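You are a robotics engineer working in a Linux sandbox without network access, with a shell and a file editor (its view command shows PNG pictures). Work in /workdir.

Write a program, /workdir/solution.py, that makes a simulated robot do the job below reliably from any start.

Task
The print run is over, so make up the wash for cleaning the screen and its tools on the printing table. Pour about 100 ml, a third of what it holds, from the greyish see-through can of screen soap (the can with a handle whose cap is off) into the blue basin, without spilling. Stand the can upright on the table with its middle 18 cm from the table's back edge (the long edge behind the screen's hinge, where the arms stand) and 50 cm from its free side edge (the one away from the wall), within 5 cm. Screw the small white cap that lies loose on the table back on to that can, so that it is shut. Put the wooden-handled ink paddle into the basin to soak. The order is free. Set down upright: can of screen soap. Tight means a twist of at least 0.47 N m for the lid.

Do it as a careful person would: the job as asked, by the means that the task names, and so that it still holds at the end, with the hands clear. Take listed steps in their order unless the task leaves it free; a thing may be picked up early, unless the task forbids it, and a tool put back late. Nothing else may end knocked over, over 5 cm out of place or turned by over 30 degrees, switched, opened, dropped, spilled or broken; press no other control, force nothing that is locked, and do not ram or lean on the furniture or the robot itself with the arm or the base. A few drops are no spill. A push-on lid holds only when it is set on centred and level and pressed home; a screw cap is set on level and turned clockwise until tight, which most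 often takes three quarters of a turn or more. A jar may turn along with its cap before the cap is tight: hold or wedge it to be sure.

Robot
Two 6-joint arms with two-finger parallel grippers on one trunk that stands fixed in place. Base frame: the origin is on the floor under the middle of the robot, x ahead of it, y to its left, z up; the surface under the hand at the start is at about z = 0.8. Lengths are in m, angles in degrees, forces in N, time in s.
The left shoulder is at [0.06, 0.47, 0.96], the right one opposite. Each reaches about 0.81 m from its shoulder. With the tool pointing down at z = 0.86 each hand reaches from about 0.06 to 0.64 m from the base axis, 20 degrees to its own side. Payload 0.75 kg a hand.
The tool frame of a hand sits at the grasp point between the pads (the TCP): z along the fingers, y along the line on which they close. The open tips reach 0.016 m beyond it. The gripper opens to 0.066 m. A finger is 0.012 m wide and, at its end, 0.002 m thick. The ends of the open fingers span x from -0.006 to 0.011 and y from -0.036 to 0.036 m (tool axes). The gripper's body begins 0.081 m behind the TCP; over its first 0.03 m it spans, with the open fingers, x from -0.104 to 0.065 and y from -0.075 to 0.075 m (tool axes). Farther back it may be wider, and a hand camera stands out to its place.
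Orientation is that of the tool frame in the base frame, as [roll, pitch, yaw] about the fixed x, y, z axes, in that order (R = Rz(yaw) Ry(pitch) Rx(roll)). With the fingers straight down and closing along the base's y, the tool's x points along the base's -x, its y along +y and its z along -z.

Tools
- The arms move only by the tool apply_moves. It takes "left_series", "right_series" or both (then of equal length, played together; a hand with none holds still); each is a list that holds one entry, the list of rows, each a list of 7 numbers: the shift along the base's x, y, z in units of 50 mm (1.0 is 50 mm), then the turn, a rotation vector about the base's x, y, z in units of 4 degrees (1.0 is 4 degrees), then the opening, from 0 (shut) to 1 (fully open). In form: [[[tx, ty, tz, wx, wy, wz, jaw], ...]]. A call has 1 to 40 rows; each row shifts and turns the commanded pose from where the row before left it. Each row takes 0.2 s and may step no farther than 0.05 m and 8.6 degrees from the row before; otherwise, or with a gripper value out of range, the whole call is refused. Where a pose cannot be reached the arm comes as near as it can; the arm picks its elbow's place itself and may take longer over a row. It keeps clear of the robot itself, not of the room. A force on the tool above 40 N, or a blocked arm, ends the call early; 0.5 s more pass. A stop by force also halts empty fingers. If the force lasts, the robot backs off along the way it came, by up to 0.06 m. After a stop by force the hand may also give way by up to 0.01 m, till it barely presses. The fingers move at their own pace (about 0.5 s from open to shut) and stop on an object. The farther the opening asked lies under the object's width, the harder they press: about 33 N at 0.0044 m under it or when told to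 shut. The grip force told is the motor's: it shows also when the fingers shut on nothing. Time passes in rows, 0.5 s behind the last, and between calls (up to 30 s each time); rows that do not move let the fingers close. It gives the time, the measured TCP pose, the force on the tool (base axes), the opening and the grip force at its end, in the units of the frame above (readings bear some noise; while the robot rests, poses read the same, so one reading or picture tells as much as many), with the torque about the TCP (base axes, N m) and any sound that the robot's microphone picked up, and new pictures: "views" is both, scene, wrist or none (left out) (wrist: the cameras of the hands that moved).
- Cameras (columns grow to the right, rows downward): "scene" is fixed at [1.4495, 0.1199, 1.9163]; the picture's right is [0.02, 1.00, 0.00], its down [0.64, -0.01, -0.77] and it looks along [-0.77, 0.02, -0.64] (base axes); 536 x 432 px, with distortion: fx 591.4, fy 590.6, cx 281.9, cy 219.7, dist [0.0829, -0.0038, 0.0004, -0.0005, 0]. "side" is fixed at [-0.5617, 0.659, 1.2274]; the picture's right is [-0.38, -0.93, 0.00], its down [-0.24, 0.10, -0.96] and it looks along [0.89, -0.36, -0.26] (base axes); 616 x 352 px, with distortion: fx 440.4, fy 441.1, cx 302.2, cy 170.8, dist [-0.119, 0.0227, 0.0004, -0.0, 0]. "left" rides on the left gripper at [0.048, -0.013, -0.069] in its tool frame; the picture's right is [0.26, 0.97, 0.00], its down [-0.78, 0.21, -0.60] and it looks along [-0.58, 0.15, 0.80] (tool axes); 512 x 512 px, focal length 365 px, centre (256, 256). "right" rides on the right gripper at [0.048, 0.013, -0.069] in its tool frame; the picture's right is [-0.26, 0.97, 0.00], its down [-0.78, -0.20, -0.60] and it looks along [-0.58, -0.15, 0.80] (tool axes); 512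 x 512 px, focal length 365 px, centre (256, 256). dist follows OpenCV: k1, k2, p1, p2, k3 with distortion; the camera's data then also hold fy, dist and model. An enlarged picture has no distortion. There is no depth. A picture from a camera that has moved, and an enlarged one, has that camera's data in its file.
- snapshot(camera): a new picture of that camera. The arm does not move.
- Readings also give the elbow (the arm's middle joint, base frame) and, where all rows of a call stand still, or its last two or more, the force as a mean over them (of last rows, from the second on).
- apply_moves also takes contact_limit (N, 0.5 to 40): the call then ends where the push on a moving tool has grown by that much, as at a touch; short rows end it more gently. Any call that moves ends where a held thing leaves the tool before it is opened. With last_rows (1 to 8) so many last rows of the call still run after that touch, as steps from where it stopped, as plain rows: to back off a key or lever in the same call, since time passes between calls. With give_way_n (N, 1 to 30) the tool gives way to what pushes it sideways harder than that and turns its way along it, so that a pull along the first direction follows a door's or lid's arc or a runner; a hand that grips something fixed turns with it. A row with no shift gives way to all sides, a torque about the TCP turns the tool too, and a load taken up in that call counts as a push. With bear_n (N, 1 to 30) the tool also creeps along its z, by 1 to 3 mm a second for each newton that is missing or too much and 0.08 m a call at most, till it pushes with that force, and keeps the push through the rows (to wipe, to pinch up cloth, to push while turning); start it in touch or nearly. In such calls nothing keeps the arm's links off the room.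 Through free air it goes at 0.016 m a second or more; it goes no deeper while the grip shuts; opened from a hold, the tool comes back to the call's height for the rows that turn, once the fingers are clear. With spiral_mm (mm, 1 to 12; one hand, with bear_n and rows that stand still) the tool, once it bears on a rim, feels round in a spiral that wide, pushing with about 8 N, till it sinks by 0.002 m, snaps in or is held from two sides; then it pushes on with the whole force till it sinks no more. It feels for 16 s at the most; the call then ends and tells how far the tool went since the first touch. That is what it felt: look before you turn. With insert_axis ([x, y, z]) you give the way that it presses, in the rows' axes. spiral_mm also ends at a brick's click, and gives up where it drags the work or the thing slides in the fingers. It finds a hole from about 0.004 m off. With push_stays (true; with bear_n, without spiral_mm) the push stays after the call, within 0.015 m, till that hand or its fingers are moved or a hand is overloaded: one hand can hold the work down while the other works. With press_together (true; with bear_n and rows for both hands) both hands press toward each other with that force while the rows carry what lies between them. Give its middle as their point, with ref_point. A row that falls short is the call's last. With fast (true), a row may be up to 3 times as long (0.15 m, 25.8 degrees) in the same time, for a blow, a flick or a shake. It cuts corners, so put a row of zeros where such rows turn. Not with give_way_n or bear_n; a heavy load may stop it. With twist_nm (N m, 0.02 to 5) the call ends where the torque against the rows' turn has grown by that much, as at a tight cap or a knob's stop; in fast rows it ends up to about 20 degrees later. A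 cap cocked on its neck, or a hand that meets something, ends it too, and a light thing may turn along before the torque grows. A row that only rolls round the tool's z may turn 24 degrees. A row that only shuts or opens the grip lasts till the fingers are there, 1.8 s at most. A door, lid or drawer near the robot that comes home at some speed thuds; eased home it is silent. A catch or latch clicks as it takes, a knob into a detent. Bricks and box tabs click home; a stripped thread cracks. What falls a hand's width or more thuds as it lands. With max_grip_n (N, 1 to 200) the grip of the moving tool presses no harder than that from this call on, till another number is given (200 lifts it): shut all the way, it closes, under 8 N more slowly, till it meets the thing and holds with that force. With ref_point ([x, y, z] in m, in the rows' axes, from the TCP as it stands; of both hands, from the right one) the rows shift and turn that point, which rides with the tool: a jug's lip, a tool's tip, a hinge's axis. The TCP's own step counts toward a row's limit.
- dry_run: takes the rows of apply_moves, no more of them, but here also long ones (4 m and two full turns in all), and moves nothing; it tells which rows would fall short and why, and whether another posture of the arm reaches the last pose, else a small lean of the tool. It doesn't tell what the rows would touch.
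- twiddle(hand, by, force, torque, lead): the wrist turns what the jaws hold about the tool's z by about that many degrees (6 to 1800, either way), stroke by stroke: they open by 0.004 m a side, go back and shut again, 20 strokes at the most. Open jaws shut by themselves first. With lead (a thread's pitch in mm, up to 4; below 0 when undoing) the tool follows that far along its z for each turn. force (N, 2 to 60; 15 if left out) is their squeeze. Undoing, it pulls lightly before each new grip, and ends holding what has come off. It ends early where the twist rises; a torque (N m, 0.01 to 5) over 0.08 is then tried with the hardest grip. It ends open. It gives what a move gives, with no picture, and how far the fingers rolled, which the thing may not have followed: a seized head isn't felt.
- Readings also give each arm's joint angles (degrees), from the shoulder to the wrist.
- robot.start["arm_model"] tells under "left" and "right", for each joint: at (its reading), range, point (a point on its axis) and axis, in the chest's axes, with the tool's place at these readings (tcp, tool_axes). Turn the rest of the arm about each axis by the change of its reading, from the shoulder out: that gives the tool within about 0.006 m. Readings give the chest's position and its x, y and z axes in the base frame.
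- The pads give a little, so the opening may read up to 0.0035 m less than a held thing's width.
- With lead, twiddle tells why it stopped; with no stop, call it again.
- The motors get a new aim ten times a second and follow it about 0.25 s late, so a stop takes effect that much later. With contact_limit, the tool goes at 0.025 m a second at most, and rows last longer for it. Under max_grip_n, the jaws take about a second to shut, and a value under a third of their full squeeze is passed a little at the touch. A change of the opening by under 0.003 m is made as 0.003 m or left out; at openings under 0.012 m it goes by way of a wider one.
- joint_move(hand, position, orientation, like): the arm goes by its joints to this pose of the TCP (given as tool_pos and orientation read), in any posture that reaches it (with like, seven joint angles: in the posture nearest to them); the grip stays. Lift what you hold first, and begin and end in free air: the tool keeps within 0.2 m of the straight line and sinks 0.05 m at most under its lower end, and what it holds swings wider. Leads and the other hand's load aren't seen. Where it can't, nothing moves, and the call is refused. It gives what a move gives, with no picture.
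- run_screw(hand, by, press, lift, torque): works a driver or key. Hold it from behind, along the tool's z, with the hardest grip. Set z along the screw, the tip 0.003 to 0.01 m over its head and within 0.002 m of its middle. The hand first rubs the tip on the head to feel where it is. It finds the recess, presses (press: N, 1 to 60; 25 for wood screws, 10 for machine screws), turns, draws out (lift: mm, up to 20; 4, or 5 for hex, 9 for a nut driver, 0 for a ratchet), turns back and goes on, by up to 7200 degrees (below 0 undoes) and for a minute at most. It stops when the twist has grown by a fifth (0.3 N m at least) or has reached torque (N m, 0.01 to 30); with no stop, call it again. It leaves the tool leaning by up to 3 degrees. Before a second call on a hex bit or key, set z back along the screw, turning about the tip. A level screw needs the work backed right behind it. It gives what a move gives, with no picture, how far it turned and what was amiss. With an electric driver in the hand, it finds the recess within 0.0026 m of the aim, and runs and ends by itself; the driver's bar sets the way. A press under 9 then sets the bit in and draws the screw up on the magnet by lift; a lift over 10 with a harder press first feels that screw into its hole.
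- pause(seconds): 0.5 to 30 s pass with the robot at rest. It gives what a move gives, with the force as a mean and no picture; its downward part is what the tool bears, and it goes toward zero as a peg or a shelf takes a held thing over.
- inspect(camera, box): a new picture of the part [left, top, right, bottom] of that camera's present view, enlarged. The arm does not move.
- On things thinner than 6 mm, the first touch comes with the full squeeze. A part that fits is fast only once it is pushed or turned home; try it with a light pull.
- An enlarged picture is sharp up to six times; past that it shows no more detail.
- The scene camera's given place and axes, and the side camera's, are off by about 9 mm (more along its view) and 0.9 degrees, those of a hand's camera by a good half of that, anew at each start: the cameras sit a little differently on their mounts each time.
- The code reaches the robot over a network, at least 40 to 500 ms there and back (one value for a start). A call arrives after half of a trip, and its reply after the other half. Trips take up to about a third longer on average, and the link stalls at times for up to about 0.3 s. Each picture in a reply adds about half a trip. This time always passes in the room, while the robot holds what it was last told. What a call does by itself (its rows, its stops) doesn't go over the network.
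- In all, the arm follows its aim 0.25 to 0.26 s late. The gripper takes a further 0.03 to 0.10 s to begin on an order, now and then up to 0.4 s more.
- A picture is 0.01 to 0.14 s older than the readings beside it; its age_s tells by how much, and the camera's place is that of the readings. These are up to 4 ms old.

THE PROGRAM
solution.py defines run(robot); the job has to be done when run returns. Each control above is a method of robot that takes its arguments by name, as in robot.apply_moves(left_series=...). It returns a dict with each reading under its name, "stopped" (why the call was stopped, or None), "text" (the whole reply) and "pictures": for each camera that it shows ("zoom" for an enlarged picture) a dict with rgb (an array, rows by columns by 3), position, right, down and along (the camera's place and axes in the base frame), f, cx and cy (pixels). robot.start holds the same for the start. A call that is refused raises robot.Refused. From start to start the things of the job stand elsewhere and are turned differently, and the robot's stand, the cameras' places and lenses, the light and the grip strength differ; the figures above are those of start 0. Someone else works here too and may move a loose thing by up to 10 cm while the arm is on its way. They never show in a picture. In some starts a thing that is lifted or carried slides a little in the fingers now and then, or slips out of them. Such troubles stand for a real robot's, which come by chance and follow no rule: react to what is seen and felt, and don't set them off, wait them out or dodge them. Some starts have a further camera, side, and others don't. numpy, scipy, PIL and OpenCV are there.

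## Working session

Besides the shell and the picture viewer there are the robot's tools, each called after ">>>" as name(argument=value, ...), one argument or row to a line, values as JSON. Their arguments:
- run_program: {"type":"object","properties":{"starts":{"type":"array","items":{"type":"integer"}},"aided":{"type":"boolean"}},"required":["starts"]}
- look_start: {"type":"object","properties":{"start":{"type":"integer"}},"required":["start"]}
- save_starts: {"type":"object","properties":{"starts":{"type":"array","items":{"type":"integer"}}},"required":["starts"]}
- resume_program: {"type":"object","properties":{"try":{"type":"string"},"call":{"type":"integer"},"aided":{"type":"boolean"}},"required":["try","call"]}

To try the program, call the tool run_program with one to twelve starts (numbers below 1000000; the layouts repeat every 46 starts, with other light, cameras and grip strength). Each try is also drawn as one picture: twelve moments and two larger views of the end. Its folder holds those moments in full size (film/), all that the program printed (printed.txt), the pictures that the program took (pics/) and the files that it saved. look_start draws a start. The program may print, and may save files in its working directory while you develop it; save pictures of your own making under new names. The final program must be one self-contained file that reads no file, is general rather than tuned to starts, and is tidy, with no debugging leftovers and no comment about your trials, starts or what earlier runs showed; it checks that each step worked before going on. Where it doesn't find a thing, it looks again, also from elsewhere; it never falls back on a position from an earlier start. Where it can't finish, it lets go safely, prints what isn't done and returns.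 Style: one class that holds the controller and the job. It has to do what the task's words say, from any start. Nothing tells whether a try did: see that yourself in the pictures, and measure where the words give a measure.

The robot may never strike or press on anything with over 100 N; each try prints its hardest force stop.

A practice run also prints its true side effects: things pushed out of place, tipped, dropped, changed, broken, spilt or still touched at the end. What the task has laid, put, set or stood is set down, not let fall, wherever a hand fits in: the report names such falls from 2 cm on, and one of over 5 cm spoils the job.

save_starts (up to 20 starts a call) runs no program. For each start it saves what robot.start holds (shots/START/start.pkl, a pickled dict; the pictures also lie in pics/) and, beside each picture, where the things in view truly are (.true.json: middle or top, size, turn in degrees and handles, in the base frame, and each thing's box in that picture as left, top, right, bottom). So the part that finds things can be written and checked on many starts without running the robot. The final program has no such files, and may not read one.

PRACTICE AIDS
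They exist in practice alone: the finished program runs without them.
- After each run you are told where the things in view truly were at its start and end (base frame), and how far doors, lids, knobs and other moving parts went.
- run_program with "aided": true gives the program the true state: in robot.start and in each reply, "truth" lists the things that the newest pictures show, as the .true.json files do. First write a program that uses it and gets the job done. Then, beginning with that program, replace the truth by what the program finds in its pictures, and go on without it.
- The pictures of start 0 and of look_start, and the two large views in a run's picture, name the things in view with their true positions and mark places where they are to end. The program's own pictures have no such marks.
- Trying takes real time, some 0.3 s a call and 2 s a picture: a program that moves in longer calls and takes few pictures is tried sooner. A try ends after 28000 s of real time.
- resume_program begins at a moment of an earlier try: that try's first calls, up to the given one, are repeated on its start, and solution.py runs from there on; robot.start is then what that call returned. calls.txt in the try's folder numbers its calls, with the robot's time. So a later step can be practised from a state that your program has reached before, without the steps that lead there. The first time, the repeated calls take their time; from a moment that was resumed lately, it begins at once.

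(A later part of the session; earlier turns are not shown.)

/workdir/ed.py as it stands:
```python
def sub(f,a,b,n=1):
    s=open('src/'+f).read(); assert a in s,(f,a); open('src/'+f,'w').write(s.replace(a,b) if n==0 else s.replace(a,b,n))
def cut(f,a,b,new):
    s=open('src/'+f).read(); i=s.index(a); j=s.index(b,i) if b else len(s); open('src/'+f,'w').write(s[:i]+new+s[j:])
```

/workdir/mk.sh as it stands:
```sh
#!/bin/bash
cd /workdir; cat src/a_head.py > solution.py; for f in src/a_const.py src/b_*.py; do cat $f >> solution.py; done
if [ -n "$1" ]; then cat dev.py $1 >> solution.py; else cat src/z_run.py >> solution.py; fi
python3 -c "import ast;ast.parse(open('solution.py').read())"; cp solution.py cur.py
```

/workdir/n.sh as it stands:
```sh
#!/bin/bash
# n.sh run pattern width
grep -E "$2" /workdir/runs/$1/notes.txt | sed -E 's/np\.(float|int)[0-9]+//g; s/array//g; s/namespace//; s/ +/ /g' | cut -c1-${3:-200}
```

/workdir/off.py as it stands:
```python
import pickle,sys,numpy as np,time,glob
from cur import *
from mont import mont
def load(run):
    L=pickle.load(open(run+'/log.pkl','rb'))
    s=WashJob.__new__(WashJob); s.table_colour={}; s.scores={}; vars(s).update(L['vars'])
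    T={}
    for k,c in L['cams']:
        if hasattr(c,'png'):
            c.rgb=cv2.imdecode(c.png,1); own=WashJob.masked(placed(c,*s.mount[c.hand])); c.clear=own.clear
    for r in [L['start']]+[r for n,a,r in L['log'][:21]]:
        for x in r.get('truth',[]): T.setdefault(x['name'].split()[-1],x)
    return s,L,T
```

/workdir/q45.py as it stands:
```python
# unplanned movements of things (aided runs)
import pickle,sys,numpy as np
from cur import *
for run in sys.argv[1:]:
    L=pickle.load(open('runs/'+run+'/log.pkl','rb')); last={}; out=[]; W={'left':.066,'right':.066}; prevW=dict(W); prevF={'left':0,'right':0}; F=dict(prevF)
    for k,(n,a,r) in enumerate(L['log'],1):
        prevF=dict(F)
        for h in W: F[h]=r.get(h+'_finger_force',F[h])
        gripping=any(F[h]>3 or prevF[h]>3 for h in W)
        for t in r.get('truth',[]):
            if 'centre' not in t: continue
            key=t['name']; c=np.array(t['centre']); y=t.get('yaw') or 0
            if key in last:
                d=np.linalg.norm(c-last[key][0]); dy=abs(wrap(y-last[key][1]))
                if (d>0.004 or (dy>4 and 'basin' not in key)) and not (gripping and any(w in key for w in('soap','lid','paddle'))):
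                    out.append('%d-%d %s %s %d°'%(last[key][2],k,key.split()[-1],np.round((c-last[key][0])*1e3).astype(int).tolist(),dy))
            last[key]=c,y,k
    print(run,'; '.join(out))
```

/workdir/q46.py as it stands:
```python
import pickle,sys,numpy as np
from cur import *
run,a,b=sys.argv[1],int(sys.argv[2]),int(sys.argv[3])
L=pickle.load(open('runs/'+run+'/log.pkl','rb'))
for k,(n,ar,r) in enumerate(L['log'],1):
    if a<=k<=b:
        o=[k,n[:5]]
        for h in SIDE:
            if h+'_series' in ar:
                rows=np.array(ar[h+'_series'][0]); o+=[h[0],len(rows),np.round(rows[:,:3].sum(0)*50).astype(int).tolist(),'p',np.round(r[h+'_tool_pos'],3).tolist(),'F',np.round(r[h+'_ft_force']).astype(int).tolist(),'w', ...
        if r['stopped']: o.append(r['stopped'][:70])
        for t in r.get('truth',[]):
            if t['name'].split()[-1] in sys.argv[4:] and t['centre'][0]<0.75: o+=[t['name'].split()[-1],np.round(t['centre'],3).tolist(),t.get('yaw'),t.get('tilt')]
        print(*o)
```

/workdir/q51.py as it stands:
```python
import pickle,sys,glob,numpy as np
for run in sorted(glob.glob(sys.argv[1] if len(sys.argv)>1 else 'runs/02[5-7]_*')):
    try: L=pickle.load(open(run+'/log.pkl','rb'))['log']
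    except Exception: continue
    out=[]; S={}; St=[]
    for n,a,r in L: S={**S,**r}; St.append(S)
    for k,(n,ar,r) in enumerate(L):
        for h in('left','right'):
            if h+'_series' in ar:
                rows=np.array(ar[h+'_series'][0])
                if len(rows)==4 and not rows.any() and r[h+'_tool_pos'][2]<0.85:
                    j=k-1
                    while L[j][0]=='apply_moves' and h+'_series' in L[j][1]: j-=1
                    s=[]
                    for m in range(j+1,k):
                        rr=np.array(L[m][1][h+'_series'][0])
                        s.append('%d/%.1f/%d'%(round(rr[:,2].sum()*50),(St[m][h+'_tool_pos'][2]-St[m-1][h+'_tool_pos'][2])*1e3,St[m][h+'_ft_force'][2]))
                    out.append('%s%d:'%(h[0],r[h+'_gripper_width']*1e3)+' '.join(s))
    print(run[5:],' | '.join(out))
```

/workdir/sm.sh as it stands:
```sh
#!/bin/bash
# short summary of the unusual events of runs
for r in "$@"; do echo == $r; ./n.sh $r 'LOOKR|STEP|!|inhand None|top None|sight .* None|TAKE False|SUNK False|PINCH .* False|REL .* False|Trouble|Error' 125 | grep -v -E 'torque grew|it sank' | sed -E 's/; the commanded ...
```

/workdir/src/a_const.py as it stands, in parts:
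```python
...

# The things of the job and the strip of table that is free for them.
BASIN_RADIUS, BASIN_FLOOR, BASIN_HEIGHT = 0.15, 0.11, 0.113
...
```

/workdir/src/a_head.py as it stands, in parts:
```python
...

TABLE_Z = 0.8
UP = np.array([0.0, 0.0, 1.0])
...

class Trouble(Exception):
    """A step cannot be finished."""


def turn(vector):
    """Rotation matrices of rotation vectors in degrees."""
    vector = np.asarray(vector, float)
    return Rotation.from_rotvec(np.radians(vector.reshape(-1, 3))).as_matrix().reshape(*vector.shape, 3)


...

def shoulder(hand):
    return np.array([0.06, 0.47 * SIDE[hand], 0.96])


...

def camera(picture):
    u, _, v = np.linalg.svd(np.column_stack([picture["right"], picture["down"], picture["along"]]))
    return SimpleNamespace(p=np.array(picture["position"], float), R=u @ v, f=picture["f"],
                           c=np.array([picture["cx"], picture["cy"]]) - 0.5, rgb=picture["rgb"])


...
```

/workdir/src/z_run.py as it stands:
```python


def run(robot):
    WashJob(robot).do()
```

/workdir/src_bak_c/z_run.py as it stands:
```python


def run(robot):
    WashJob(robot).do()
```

```bash
cd /workdir; ./sm.sh $(cd runs; ls -d 028*); for r in $(cd runs; ls -d 028*); do echo $r $(./n.sh $r 'twist|tint' 40 | sed -E 's/\[[0-9 ]+\]//' | tr '\n' ' '); ./n.sh $r 'REL screwed' 100; done; python3 q45.py $(cd runs; ls -d 028*); python3 q51.py 'runs/028*'
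```

```text
== 028_start26
0 STEP survey;22 STEP pour;83 STEP soak_paddle;135 STEP cap_can;251 STEP stand_can;
== 028_start74
0 STEP survey;22 STEP pour;128 STEP soak_paddle;153 None ["left hand out of reach: row 1 (row 1: the arm can't take tha;158 STEP cap_can;292 STEP stand_can;
== 028_start77
0 STEP survey;22 STEP pour;106 STEP soak_paddle;160 STEP cap_can;229 stopped in row 4 (right hand): the held thing left the tool;232 LOOKROUND;333 STEP stand_can;
== 028_start78
0 STEP survey;22 STEP pour;90 STEP soak_paddle;140 STEP cap_can;176 stopped in row 1 (left hand): the held thing left the tool;180 LOOKROUND;297 STEP stand_can;
== 028_start79
0 STEP survey;21 STEP pour;125 STEP soak_paddle;152 STEP cap_can;289 STEP stand_can;
== 028_start81
0 STEP survey;21 STEP pour;113 STEP soak_paddle;163 STEP cap_can;291 STEP stand_can;
== 028_start83
0 STEP survey;22 STEP pour;133 STEP soak_paddle;160 STEP cap_can;292 STEP stand_can;
== 028_start85
0 STEP survey;21 STEP pour;109 STEP soak_paddle;119 stopped in row 3 (right hand): the held thing left the tool;121 LOOKROUND;191 STEP cap_can;338 STEP stand_can;
028_start26 tint 0.1433 tint 0.1348 tint 0.1154 tint 0.1154 tint 0.1131 tint 0.1109 twist 0.9451
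[244 410] REL screwed True lid-axis [ 1.2 0.9 159. ] tilt 1 can yaw 73.0 1 [ 0.3388 -0.1479 0.8 ] re
028_start74 tint 0.0739 tint 0.0929 tint 0.121 tint 0.1237 tint 0.1248 tint 0.1229 twist 0.8091
[285 530] REL screwed True lid-axis [ 1.5 -2.6 160. ] tilt 2 can yaw 84.0 2 [ 0.3855 -0.1594 0.8 ] r
028_start77 tint 0.0708 tint 0.1031 tint 0.1394 tint 0.1302 tint 0.1426 tint 0.1274 twist 0.8303
[326 520] REL screwed True lid-axis [ 1. -1.5 159. ] tilt 1 can yaw 86.0 1 [ 0.357 -0.1405 0.8 ] rel
028_start78 tint 0.1142 tint 0.109 tint 0.1268 tint 0.1255 tint 0.125 tint 0.1229 twist 0.8768
[290 534] REL screwed True lid-axis [ 2.8 -3.5 162. ] tilt 3 can yaw 87.0 3 [ 0.3892 -0.1845 0.8 ] r
028_start79 tint 0.1417 tint 0.1294 tint 0.1291 tint 0.1194 tint 0.1141 tint 0.1126 twist 0.8678
[282 489] REL screwed True lid-axis [ 0.3 -0.9 159. ] tilt 0 can yaw 77.0 0 [ 0.3587 -0.1461 0.8 ] r
028_start81 tint 0.1127 tint 0.0949 tint 0.1198 tint 0.1183 tint 0.1141 tint 0.1139 twist 0.8764
[284 483] REL screwed True lid-axis [ 0. -0.6 159. ] tilt 0 can yaw 82.0 0 [ 0.349 -0.1314 0.8 ] rel
028_start83 tint 0.1427 tint 0.125 tint 0.13 tint 0.1201 tint 0.1256 tint 0.1244 twist 0.8024
[285 542] REL screwed True lid-axis [ 1. -1.5 162. ] tilt 1 can yaw 90.0 1 [ 0.359 -0.1635 0.8 ] rel
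028_start85 tint 0.0662 tint 0.0839 tint 0.1462 tint 0.1157 tint 0.112 tint 0.1057 twist 0.9228
[331 622] REL screwed True lid-axis [ -1.2 0.5 160. ] tilt 1 can yaw 87.0 1 [ 0.3442 -0.1315 0.8 ] r
028_start26 
028_start74 
028_start77 
028_start78 140-142 lid [-408, -632, -150] 38°
028_start79 8-9 lid [408, 632, 150] 38°; 10-14 lid [-408, -632, -150] 38°
028_start81 161-165 lid [-408, -632, -150] 38°
028_start83 8-9 lid [408, 632, 150] 38°; 10-14 lid [-408, -632, -150] 38°; 154-155 basin [-2, -7, 0] 1°; 155-156 basin [-2, -7, 0] 1°
028_start85 
028_start26 l18:-14/-9.0/11 -4/-0.1/16 7/0.1/7 | r36:-14/-14.9/4 | r36:-14/-13.9/6
028_start74 l18:-15/-18.4/2 3/0.8/3 2/1.9/2 1/0.1/2 | r36:-14/-13.9/2 | r36:-13/-7.4/5 -4/-3.6/5 -2/-2.5/3
028_start77 l18:-9/0.1/3 -9/-5.3/5 -5/-8.2/2 2/0.1/0 | r35:-14/-11.5/4 -2/-3.9/3 1/-0.3/3 1/-0.1/1 | r36:-16/-15.9/6
028_start78 l18:-13/-13.7/4 | r36:-12/-6.9/3 -4/-5.7/1 | r36:-15/-15.1/5 0/-0.6/5
028_start79 l18:-13/-11.4/2 -1/-1.1/2 | r35:-14/-15.6/5 1/-1.8/2 2/-0.1/1 3/-0.1/0 | r36:-15/-14.8/6
028_start81 l18:-13/-12.4/3 -1/-0.2/3 -1/-2.9/3 2/0.0/3 | r36:-15/-17.7/6 2/0.1/1 2/0.5/2 1/0.1/1 | r36:-13/-11.4/4 -2/-1.0/6 -1/-1.5/4
028_start83 l18:-16/-12.9/3 -2/-2.2/3 | r36:-13/-12.3/3 -1/-1.7/2 1/0.7/1 | r36:-14/-8.5/6 -4/-4.6/5 -1/-1.7/3 1/-0.1/2
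028_start85 l18:-13/-9.2/4 -3/-1.0/5 -2/-1.4/4 -1/-1.6/3 | r36:-15/-15.3/5 | r36:-14/-14.8/5 1/-1.7/4 2/-0.2/0 2/-0.1/-2
```

```bash
cd /workdir && python3 q46.py 028_start83 146 160 paddle basin | cut -c1-220; ./n.sh 028_start83 'basin|ERR' 170
```

```text
146 apply l 7 [0, 0, 90] p [0.304, -0.049, 0.888] F [0, 3, -8] w 0.0188 q [64, 38, 67, 2, 60, -12] basin [0.422, 0.338, 0.856] -170.0 0 paddle [0.304, -0.024, 0.871] 105.0 2
147 apply l 3 [0, 0, 26] p [0.304, -0.051, 0.914] F [0, 2, -9] w 0.0188 q [64, 37, 63, 2, 65, -11] basin [0.422, 0.338, 0.856] -170.0 0 paddle [0.305, -0.026, 0.897] 105.0 2
148 apply l 26 [104, 364, 91] p [0.411, 0.308, 1.025] F [9, -4, -2] w 0.0188 q [17, 2, 95, 16, 79, -77] basin [0.422, 0.338, 0.856] -170.0 0 paddle [0.411, 0.325, 1.009] 88.0 4
149 apply r 20 [45, 536, 7] p [0.314, 0.088, 1.121] F [-10, -17, -7] w 0.066 q [60, 25, 56, 21, 56, 84] basin [0.422, 0.338, 0.856] -170.0 0 paddle [0.41, 0.326, 1.009] 88.0 4
150 snaps basin [0.422, 0.338, 0.856] -170.0 0 paddle [0.41, 0.326, 1.009] 88.0 4
151 apply r 16 [-47, -534, -6] p [0.27, -0.442, 1.121] F [8, 3, 5] w 0.066 q [10, -30, 107, -2, 98, 7] basin [0.422, 0.338, 0.856] -170.0 0 paddle [0.41, 0.326, 1.01] 88.0 4
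152 snaps basin [0.422, 0.338, 0.856] -170.0 0 paddle [0.41, 0.326, 1.01] 88.0 4
153 apply l 8 [-1, -1, -103] p [0.408, 0.31, 0.935] F [3, 1, 8] w 0.0188 q [17, 4, 111, 18, 58, -83] basin [0.422, 0.338, 0.856] -170.0 0 paddle [0.409, 0.326, 0.919] 89.0 4
154 apply l 2 [1, -2, -9] p [0.408, 0.307, 0.925] F [2, 1, 6] w 0.0188 q [17, 6, 111, 18, 57, -82] basin [0.422, 0.338, 0.856] -170.0 0 paddle [0.409, 0.324, 0.909] 89.0 3
155 apply l 6 [1, 0, -67] p [0.41, 0.307, 0.858] F [2, 0, 8] w 0.0188 q [17, 13, 115, 21, 47, -87] basin [0.42, 0.331, 0.856] -171.0 0 paddle [0.411, 0.323, 0.843] 89.0 3
156 apply l 3 [-1, 0, -25] p [0.409, 0.307, 0.832] F [3, 0, 7] w 0.0188 q [17, 16, 117, 23, 42, -90] basin [0.418, 0.324, 0.856] -172.0 0 paddle [0.41, 0.322, 0.817] 89.0 3
157 apply l 4 [0, 0, 0] p [0.408, 0.307, 0.832] F [-3, 2, 4] w 0.0449 q [17, 17, 117, 23, 42, -90] basin [0.418, 0.324, 0.856] -172.0 0 paddle [0.414, 0.323, 0.812] 90.0 2
158 apply l 12 [0, 0, 150] p [0.407, 0.306, 0.965] F [-1, -1, -9] w 0.066 q [17, 4, 104, 17, 68, -79] basin [0.418, 0.324, 0.856] -172.0 0 paddle [0.414, 0.323, 0.812] 90.0 2
159 apply l 8 [-30, 16, 72] p [0.381, 0.322, 1.04] F [1, 2, -8] w 0.066 q [32, 3, 92, -13, 92, -49] basin [0.418, 0.324, 0.856] -172.0 0 paddle [0.414, 0.323, 0.812] 90.0 2
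160 snaps basin [0.418, 0.324, 0.856] -172.0 0 paddle [0.414, 0.323, 0.812] 90.0 2
[19 30] basin [0.413 0.334 0.8 ] 0.9128 [0.422, 0.338, 0.856]
[22 43] ERR basin [-9 -4] can (([-3, -2]), 2) at [0.4295 0.0649 0.8 ] 76.0 tilt 0 pad (([-1, -4]), 1) cap [-1 0]
[90 169] basin [0.413 0.328 0.8 ] 0.6858 [0.422, 0.338, 0.856]
[133 247] ERR basin [-9 -4] can (([-4, -1]), 0) at [ 0.5279 -0.0049 0.8 ] -25.0 tilt 0 pad (([-1, -4]), 1) cap [-1 0]
[150 284] basin [0.413 0.328 0.8 ] 0.6804 [0.422, 0.338, 0.856]
[160 305] ERR basin [-5 10] can (([-4, -1]), 0) at [ 0.5279 -0.0049 0.8 ] -25.0 tilt 0 pad None cap [-1 0]
[292 554] ERR basin [-5 10] can (([ 0, -1]), -2) at [ 0.3588 -0.1584 0.8 ] 97.0 tilt 0 pad None cap None
[314 596] ERR basin [-5 10] can (([-3, 0]), 0) at [0.4528 0.0316 0.8 ] 97.0 tilt 0 pad None cap None
```

View /workdir/runs/028_start83/film.png

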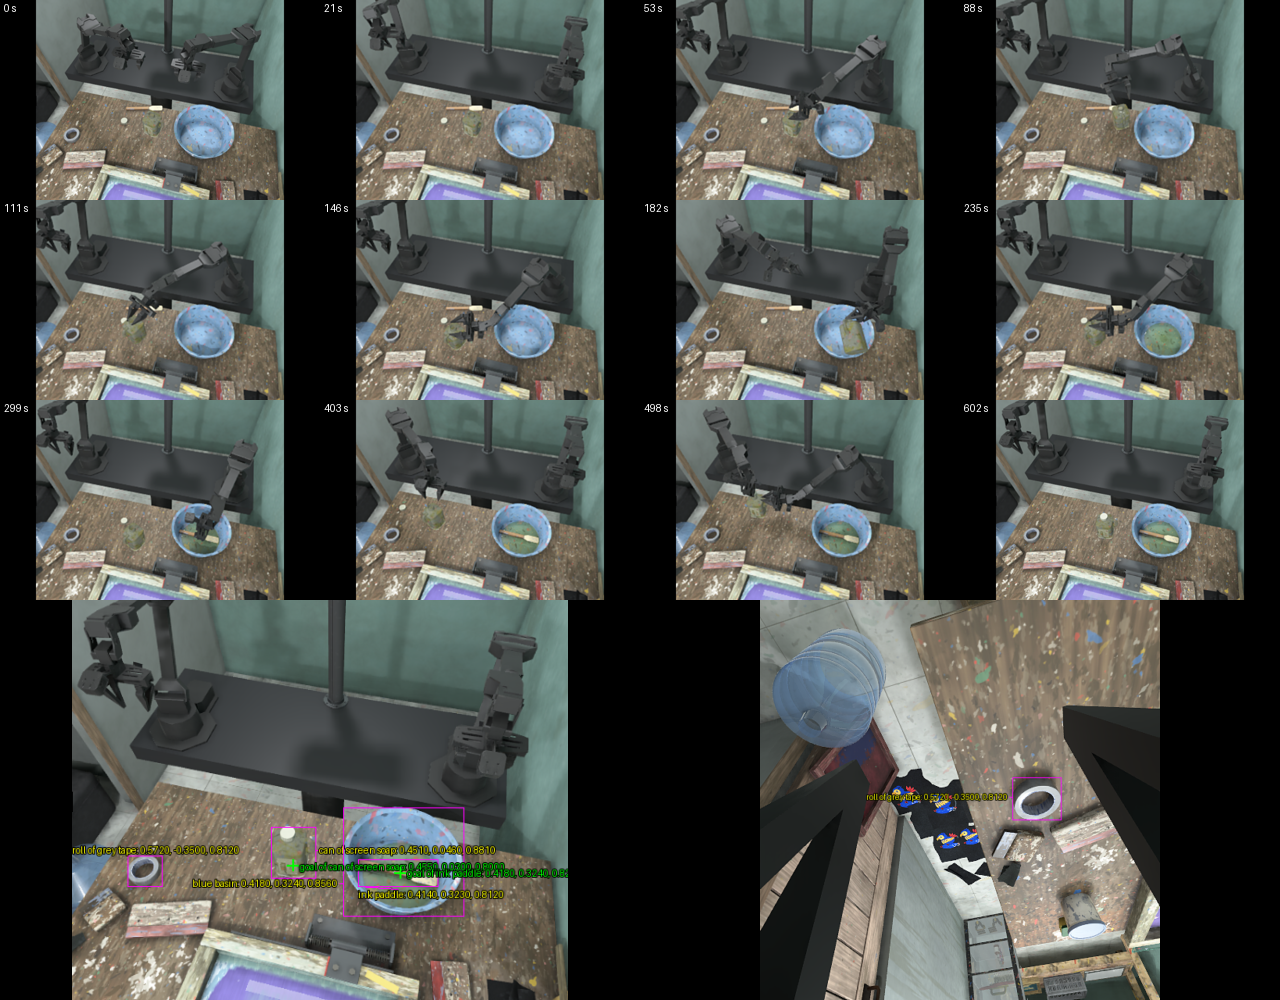

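```bash
cd /workdir && ./mk.sh && awk 'length>120{print FILENAME": "FNR": "length}' src/*.py | wc -l; grep -n '.\{121,\}' src/*.py; python3 -m pyflakes solution.py 2>&1 | head; python3 -m pycodestyle --version
```

```text
25
src/a_const.py:41:            cv2.filter2D(source, -1, (values**power * used / used.sum()).astype(np.float32), borderType=cv2.BORDER_CONSTANT)
src/a_const.py:43:        spreads = (np.maximum(aa * share - a**2, 0) + 1e-4) * (np.maximum(bb * share - b**2, 0) + 0.01 * share**2 + 1e-4)
src/a_const.py:61:    return inside * np.where(along > 0.031, 1.0, 0.55), (np.abs(along) < PADDLE_HALF + 0.012) & (np.abs(across) < half + 0.012)
src/a_const.py:97:    """The middle of the pinched cap's top in tool axes, from its outline against whatever lies behind; None if unseen."""
src/a_const.py:103:        steps = [(sample(image, inside) - sample(image, outside)) / scale for image, scale in ((cam.shade, 0.3), (cam.green, 0.1))]
src/a_const.py:119:# Millilitres to pour, to the square metre of the pool's radius, and to the degree of tilt once the pool fills the floor.
src/a_const.py:132:# Grips on the can's neck, all closing along a level line: lean, roll, height of the TCP. The last is the one to pour with.
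src/b_1motion.py:62:            posts += [(self.can.place, CAN_RADIUS, CAN_HEIGHT), (self.can.place + 0.055 * heading(self.can.yaw), 0.02, 0.145)]
src/b_1motion.py:77:        possible = (np.abs(np.diff(q, axis=-2)).max((-1, -2)) < 60) & (margin > 7) & (bend > 40 * np.array(load)).all(-1)
src/b_1motion.py:83:        cost = self.way_costs(hand, p, R, load) + np.interp(room, [0.016, 0.025, 0.035, 0.06], [4, 0.4, 0.23, 0.13], np.inf)
src/b_1motion.py:287:            x = least_squares(lambda x: np.r_[2 * sure * ((project(nudged(cam, x), points) - edge) * out).sum(1), x / spread],
src/b_1motion.py:335:                fit = least_squares(lambda x: np.r_[(project(nudged(cam, x), self.map.places[j]) - found.pixels[i]).ravel(),
src/b_1motion.py:356:        cost[(joint_margin(q) < 4) | (q[:, 4] < WRIST_BEND - 5) | (self.room(in_pose(p, R, HAND_POINTS)) < 0.03)] = np.inf
src/b_1motion.py:365:        sides, slopes, distances = (mean + step * most for mean, step, most in zip((side, slope, distance), steps, leeway))
src/b_1motion.py:389:            self.travel(hand, self.as_true(hand, ((place + aside) * [1, side, 1], attitude(side * toward, lean))), rest=2)
src/b_2sight.py:13:        light = np.log((blur(cam.rgb.astype(np.float32), 0.6) + 8) / (self.table_colour[cam.hand] + 8)).astype(np.float32)
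src/b_2sight.py:38:        return grid(self.back_edge - 0.04, self.back_edge + 0.4, self.side_edge + 0.02, self.side_edge + 1.15, step, height)
src/b_2sight.py:68:        place, _, likeness = match_flat((bright, seen & self.beside_basin(points)), points, disc(CAP_RADIUS, 0, 0.027), 0.028)
src/b_2sight.py:100:        top = find_circle(cam, CAP_RINGS if "cap" in self.stowed else MOUTH_RINGS, guess, reach, 0.004 if cam.located else 0.02)
src/b_3can.py:57:            costs.append(np.where(clear, effort + np.maximum(self.ease(hand, p, R), self.ease(hand, p + SAG * UP, R)), np.inf))
src/b_4pour.py:9:        return at_height(place, height), turn(-np.expand_dims(side * tilt, -1) * heading(toward)) @ attitude(toward, lean, roll)
src/b_4pour.py:35:        return -3 * (np.minimum(self.clear_of_cap(places), 0.16) + np.minimum(self.clear_of_paddle(places), 0.16))[:, None]
src/b_5pick.py:31:        points = in_pose(p[usable], R[usable], np.vstack([HAND_POINTS, BODY_POINTS - APPROACH * UP])).reshape(len(usable), -1, 3)
src/b_5pick.py:96:        ends = in_pose(places, spin(thing.yaw + share * swing), np.outer([-1, 1], [(name == "paddle") * PADDLE_HALF, 0, 0]))
src/b_6cap.py:83:        return self.play("right", [(p + R @ (middle - spin(share * by) @ middle) + share * rise * UP, R @ spin(share * by))
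python3.13: No module named pyflakes
python3.13: No module named pycodestyle
```

```bash
cd /workdir && python3 - <<'E'
import pickle
L=pickle.load(open('runs/028_start83/log.pkl','rb'))['log']
for t in L[140][2]['truth']: print(t)
print(L[140][2].keys())
E
head -30 lev.py; grep -l -i 'ml' *.py | head -20; cat runs/028_start83/printed.txt | head
```

```text
{'name': 'can of screen soap', 'centre': [0.541, -0.011, 0.881], 'size': [0.115, 0.086, 0.163], 'yaw': -25.0, 'tilt': 0, 'foot_top_z': [0.8, 0.963]}
{'name': 'blue basin', 'centre': [0.422, 0.338, 0.856], 'size': [0.304, 0.296, 0.113], 'yaw': -170.0, 'tilt': 0, 'foot_top_z': [0.8, 0.913]}
{'name': 'back strip of the printing table', 'top': [0.395, 0.13, 0.8], 'size': [1.1, 0.25], 'yaw': 90.0}
{'name': 'ink paddle', 'centre': [0.306, -0.025, 0.806], 'size': [0.22, 0.036, 0.012], 'yaw': 105.0, 'tilt': 0, 'foot_top_z': [0.8, 0.812]}
{'name': 'lid', 'centre': [0.42, -0.11, 0.808], 'size': [0.038, 0.038, 0.016], 'yaw': 90.0, 'tilt': 0, 'foot_top_z': [0.8, 0.816]}
{'name': 'roll of grey tape', 'centre': [0.572, -0.35, 0.812], 'size': [0.08, 0.078, 0.024], 'yaw': 90.0, 'tilt': 0, 'foot_top_z': [0.8, 0.824]}
{'name': 'pink squeegee', 'centre': [0.681, -0.221, 0.81], 'size': [0.2, 0.086, 0.02], 'yaw': -74.0, 'tilt': 0, 'foot_top_z': [0.8, 0.82]}
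dict_keys(['stopped', 'text', 'time_s', 'left_tool_pos', 'left_orientation', 'left_ft_force', 'left_ft_torque', 'left_gripper_width', 'left_finger_force', 'left_joint angles', 'left_elbow', 'right_tool_pos', 'right_orientation', 'right_ft_force', 'right_ft_torque', 'right_gripper_width', 'right_finger_force', 'right_joint angles', 'right_elbow', "left joints allow a turn about the tool's z of", 'chest position', 'chest axes', 'truth'])
from off import *
def level(s,z,place):
    g=blur(np.log(z.rgb.astype(np.float32).mean(2)+8),0.7); out=[]
    a=bearing(z.p-place); sp=heading(a+np.arange(-70,71,1.0)); best=[]
    def score(x):
        P=(at_height(place,0)+x[:,:3])[:,None]+0.040*sp
        u=project(z,P); up=project(z,P+0.001*UP)-u; up/=np.linalg.norm(up,axis=-1,keepdims=True)
        v=sample(g,u)-np.maximum(sample(g,u+2*up),sample(g,u-2*up))
        return np.tanh(v/0.03).mean(-1)
    side=heading(a+90)
    sc=lambda x: score(x[:,:1]*side+x[:,1:2]*UP)
    hs=np.arange(0.02,0.08,0.0001); S=np.array([sc(np.c_[np.full(len(hs),d),hs]) for d in np.arange(-.004,.0041,.001)]).max(0)
    return hs[S.argmax()],S.max(),np.sort(S[np.abs(hs-hs[S.argmax()])>0.002])[-1]
if __name__=='__main__':
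  ims=[]
  for run in sum([sorted(glob.glob(a)) for a in sys.argv[1:]],[]):
    s,L,T=load(run)
    for tag,place,yaw,c,z in s.zs:
        if tag=='pool': continue
        s.tinted(c); m=find_circle(c,MOUTH_RIM,at_height(place,.163),.008,0) 
        if m is not None: place=at_height(m,0)
        h,a,b=level(s,z,place); print(run[5:],tag,c.located,m is not None,'rel',round(wrap(bearing(z.p-place)-yaw)),'h %.1f'%(h*1e3),'%.2f %.2f'%(a,b))
        d=place-z.p; d[2]=0; d/=np.linalg.norm(d); r=np.cross(d,UP)
        u,hh=np.meshgrid(np.arange(-0.04,0.04,0.0004),np.arange(0.09,0.0,-0.0004))
        P=place+u[...,None]*r+hh[...,None]*UP-d*np.sqrt(np.maximum(.04**2-u**2,0))[...,None]
        im,_=rectify(z,z.rgb,P); g=im.astype(np.float32); g=np.clip((g-np.median(g))*4+128,0,255).astype(np.uint8)
        g=g[...,::-1].copy(); y=int((0.09-h)/.0004); cv2.line(g,(0,y),(15,y),(0,0,255)); ims.append(g)
  mont(ims,'v/a.png',8)
cur.py
e16.py
solution.py
103 ml 4 []
```

```bash
cd /workdir && grep -l "zs" e*.py; ls runs | sed -E 's/_start.*//' | uniq -c | tr '\n' ' '; for f in $(grep -l "zs" e*.py); do echo "## $f"; cat $f; done | head -90
```

```text
e7.py
e9.py
      2 019       1 020       1 021       6 022       8 023       6 024       8 025       6 026       8 027       8 028 ## e7.py
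def experiment(s):
    aid(s); s.views=s.survey(); h='left'; s.zs=[]
    axis,yaw=s.true_can(); lean=80; az=-75; b=s.basin
    def level(tag):
        s.call('snapshot',camera='left'); axis,yaw=s.true_can(); s.can=SimpleNamespace(place=axis,yaw=yaw); s.tr('soap')
        t=at_height(axis,0.045); c=s.view_from('right',t,-120,22,0.2); z=s.close_up(c,t,0.07); s.zs.append((tag,axis,yaw,c,z))
        c=s.view_from('right',b,-100,60,0.36,(40,20,0.2)); z=s.close_up(c,b,0.16); s.zs.append(('pool',b,0,c,z)); s.st('right','pool'); s.note(c.p)
    level('full')
    R=attitude(az,lean,180); p=at_height(axis,0.150)-0.005*R[:,2]
    s.note('room',s.room(in_pose(p,R,BODY_POINTS),can=False),s.margin(h,p,R))
    s.travel(h,(p+0.08*UP,R)); s.follow(h,[(p+0.04*UP,R)],rest=2); s.look(h)
    s.follow(h,[(p,R)],step=0.012,rest=1); s.settle(h,(p,R)); s.st(h); s.look(h)
    s.grip(h,0); s.st(h,'shut'); s.look(h); s.tr('soap')
    az=-65
    def P(t): return at_height(b-0.02*heading(az+90),0.025+max(0.205,0.14+0.16*np.cos(np.radians(t))+0.04*np.sin(np.radians(t)))),turn(-t*heading(az))@attitude(az,lean,180)
    for T,n in((91,7),(93,3),(95,3),(97,3),(99,3)):
        s.shift(h,0.2*UP,step=0.02); s.follow(h,[P(0)]+[P(x) for x in np.linspace(0,T-6,8)[1:]]); s.follow(h,[P(T)],step_turn=2); s.note('--',T)
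        for i in range(n):
            if n==3: s.call('pause',seconds=2.5)
            s.zoom('scene',b+0.03*UP,0.2); s.note('t')
            if n==7: s.call('pause',seconds=1)
        s.call('snapshot',camera='left'); s.call('snapshot',camera='right'); s.tr('soap')
        s.follow(h,[P(x) for x in range(80,-1,-10)]+[(p+0.2*UP,R),(p+0.04*UP,R)],rest=1); s.shift(h,-0.04*UP,step=0.008,rest=2)
        level(T)
    s.grip(h,0.066); s.shift(h,0.1*UP)
## e9.py
def experiment(s):
    s.views=s.survey(); h='left'; s.zs=[]; s.truths(); 
    grip=s.plan_pour(); s.truths(); s.park(h)
    def level(tag):
        t=at_height(s.can.place,0.05)
        for side in(-165,-75):
            c=s.view_from('right',t,side,22,0.2,(30,10,0.12))
            if c is not None: s.zs.append((tag,s.can.place,s.can.yaw,c,s.close_up(c,t,0.07)))
        s.park('right')
    level('full')
    toward,side=s.plan_tilt(); s.note('pour plan',grip,toward,side)
    if not s.take_can(h,grip,-1): return
    home=s.where(h); s.note('slide',s.slide(h),s.scores['slide'])
    way=list(zip(*s.pour_way(s.can.place,grip)))
    s.lift_can(h,way[0][0][2]-home[0][2]); s.note('slide',s.slide(h),s.scores['slide'])
    s.carry(h,way,rest=1); s.note('slide',s.slide(h),s.scores['slide']); s.st(h)
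    c=s.view_from('right',s.basin,-115,52,0.5,(25,12,0.2)); s.note('eye',c.p,c.located); s.st('right')
    s.carry(h,[s.pour_pose(toward,side,t) for t in range(10,71,10)],rest=1); s.note('slide',s.slide(h),s.scores['slide']); s.st(h)
    sag=s.as_true(h,s.aim[h])[0]-s.pour_pose(toward,side,70)[0]
    stop=(0.075,0.09,0.1,0.104)[int(abs(s.T['basin']['yaw']))%4]
    for t in range(76,112,2):
        p,R=s.pour_pose(toward,side,t); s.follow(h,[(p+sag,R)],step_turn=2); last=-1
        for i in range(5):
            z=s.close_up(c,at_height(s.basin,0.02),0.15); r=s.pool_radius(z); s.zs.append(('pool',t,s.tilt(h),None,z))
            s.note('pool',t,round(s.tilt(h),1),s.T['soap']['tilt'],round(r*1e3,1))
            if r<0.012 or r-last<0.0011: break
            last=r; s.call('pause',seconds=0.8)
        if r>0.012 and t%4==0: s.note('slide',s.slide(h),s.scores['slide'])
        if r>stop: break
    s.follow(h,[(p+sag,R) for p,R in [s.pour_pose(toward,side,t) for t in range(80,-1,-10)]],step=0.02,step_turn=5)
    z=s.close_up(c,at_height(s.basin,0.02),0.15); s.note('pool end',s.pool_radius(z)); s.zs.append(('pool',0,0,None,z))
    s.note('slide',s.slide(h),s.scores['slide']); s.park('right')
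    s.carry(h,way[::-1]+[(home[0]+LIFT*UP,home[1])],rest=1); s.note('slide',s.slide(h),s.scores['slide'])
    s.set_can_down(h,home); s.note(s.can_stands(h)); s.truths(); s.park(h)
    level('after')
```

```bash
cd /workdir && cp -r src src_bak_d && cp solution.py sol_before_tidy.py && PYTHONPATH=. python3 - <<'E'
from ed import *
import re,glob
# constants to the top
c=open('src/a_const.py').read(); i=c.index('# The things of the job'); funcs,consts=c[:i].strip('\n'),c[i:].strip('\n')
h=open('src/a_head.py').read().rstrip('\n')
h=h.replace('''

class Trouble(Exception):
    """A step cannot be finished."""
''','')
i=h.index('TABLE_Z = 0.8'); j=h.index('def turn(vector)'); k=h.index('def shoulder(hand)'); l=h.index('def camera(picture)')
imports,first,geometry,arm,vision=h[:i],h[i:j].rstrip('\n'),h[j:k].rstrip('\n'),h[k:l].rstrip('\n'),h[l:]
open('src/a_head.py','w').write(imports+first+'\n\n'+consts+'\n\n\n# ---- geometry ----\n\n'+geometry+'\n\n\n# ---- the arms ----\n\n'+arm+'\n\n\n# ---- pictures ----\n\n'+vision+'\n\n\n')
open('src/a_const.py','w').write(funcs+'\n\n\n')
for f in glob.glob('src/b_*.py'):
    s=open(f).read().strip('\n').replace('Trouble','RuntimeError'); open(f,'w').write(s+'\n\n')
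E
cat src/z_run.py | cat -A | head; sed -n '1,75p' src/a_head.py
```

```text
$
$
def run(robot):$
    WashJob(robot).do()$
"""Make up the screen wash: pour the soap, cap the can, stand it in its place, soak the paddle.

The arms' readings are off by millimetres and degrees, so the hand cameras are located on the
speckled table top, and all poses are planned in the frame of that map. Lengths in m, angles in degrees.
"""
from contextlib import suppress
from types import SimpleNamespace

import cv2
import numpy as np
from scipy.ndimage import map_coordinates
from scipy.optimize import least_squares
from scipy.spatial.transform import Rotation

TABLE_Z = 0.8
UP = np.array([0.0, 0.0, 1.0])
SIDE = {"left": 1, "right": -1}

# The arm: link lengths, the upper arm's built-in bend, and the joint ranges that are used.
UPPER_ARM, FOREARM, HAND, UPPER_BEND = 0.3059, 0.3, 0.2, 11.31
JOINT_LOW = np.array([-170, -100, 20, -170, 3, -170])
JOINT_HIGH = np.array([170, 66, 172, 170, 122, 170])
# The angles of the elbow, without and with load, and of the wrist down to which an arm moves with ease.
FREE_BEND, LOADED_BEND, WRIST_BEND = 52, 72, 21
OPENING = 0.066
TIP = 0.0168
# Points on the outside of the open hand, in tool axes: fingers, body, the bracket on its back, wrist.
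FINGER_POINTS = np.array([[x, side * y, z] for side in (-1, 1) for x, y, z in
                          ((0.003, 0.036, TIP), (0.018, 0.052, -0.03), (-0.018, 0.045, -0.03))])
BODY_POINTS = np.array([[x, y, z] for z in (-0.081, -0.135) for x, y in
                        ((0.065, -0.03), (0.065, 0.03), (0.03, -0.075), (0.03, 0.075), (-0.035, -0.075),
                         (-0.035, 0.075), (-0.104, -0.03), (-0.104, 0.03), (-0.06, 0), (0, 0))]
                       + [[x, y, z] for z in (-0.18, -0.24) for x, y in ((0.04, 0), (-0.04, 0), (0, 0.04), (0, -0.04))])
HAND_POINTS = np.vstack([FINGER_POINTS, BODY_POINTS])

# The things of the job and the strip of table that is free for them.
BASIN_RADIUS, BASIN_FLOOR, BASIN_HEIGHT = 0.15, 0.11, 0.113
CAN_HEIGHT, CAN_RADIUS = 0.163, 0.055
CAP_RADIUS, CAP_HEIGHT = 0.019, 0.016
# Round edges as they show: weight, depth under the top, radius of the bright and of the dark side, least contrast.
MOUTH_RINGS = [(0.5, 0, 0.0157, 0.0146, 0.05), (0.5, 0, 0.0157, 0.0168, 0.05), (0.3, 0.02, 0.0155, 0.0131, 0.4)]
CAP_RINGS = [(1, 0, 0.018, 0.02, 0.4)]
CAP_SEAT, THREAD_PITCH, ROLL_END = 0.169, 0.003, 160
SNUG_TWIST, TIGHT_TWIST, FIRM_TWIST = 0.3, 0.55, 0.8
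# Millilitres to pour, to the square metre of the pool's radius, and to the degree of tilt once the pool fills the floor.
DOSE, POOL_VOLUME, TILT_VOLUME = 100, 8200, 13.5
GOAL = np.array([0.18, 0.5, 0])
PADDLE_HALF, PADDLE_PINCH = 0.11, -0.02
WIDTH = {"neck": 0.03, "handle": 0.016, "cap": 0.036, "paddle": 0.019}
# Points just inside the can's outline; its handle lies on the x side.
CAN_POINTS = np.array([[*(reach * heading(angle))[:2], z] for z in (0.006, 0.045, 0.085, 0.117)
                       for angle, reach in zip(range(0, 360, 45), (0.039, 0.049) * 4)]
                      + [[*(0.013 * heading(angle))[:2], 0.16] for angle in range(0, 360, 90)])
HANDLE_POINTS = np.array([[x, 0, z] for x, z in ((0.04, 0.139), (0.048, 0.138), (0.056, 0.135), (0.062, 0.129),
                                                 (0.064, 0.12), (0.064, 0.11), (0.064, 0.1), (0.06, 0.09))])
BODY_OUTLINE = np.array([0.0354 * heading(corner) + 0.018 * heading(corner + angle) + z * UP for z in (0.004, 0.116)
                         for corner in range(45, 360, 90) for angle in (-45, -15, 15, 45)])
# Grips on the can's neck, all closing along a level line: lean, roll, height of the TCP. The last is the one to pour with.
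NECK_GRIPS = np.array([(0, 180, 0.161), (20, 0, 0.161), (20, 180, 0.161), (40, 180, 0.16), (60, 180, 0.157),
                       (75, 180, 0.154)])
# The fingertips' corners and the point between the pads that holds flat things, in tool axes.
TIP_CORNERS = np.array([[x, 0, TIP] for x in (-0.002, 0.008)])
PINCH = np.array([0.003, 0, 0.011])
TURNS = np.arange(0, 360, 15)
LIFT, SAG, APPROACH = 0.04, 0.035, 0.11
MOVE_PRICE = 0.5
PLATFORM_EDGE, FREE_DEPTH = 0.22, 0.29
# Places from which the left hand looks over the table (x, y, z, heading, lean); the right one mirrors them.
SURVEY = [(0.26, 0.36, 1.16, -10, -11), (0.28, 0.125, 1.115, -15, -7), (0.39, 0.16, 1.06, -30, -6),
          (0.45, 0.30, 1.08, -75, -5)]
SURVEY_SHIFTS = np.array([[0, 0, 0], [-0.015, 0.02, -0.02], [0.02, 0.04, -0.015]])


# ---- geometry ----
```

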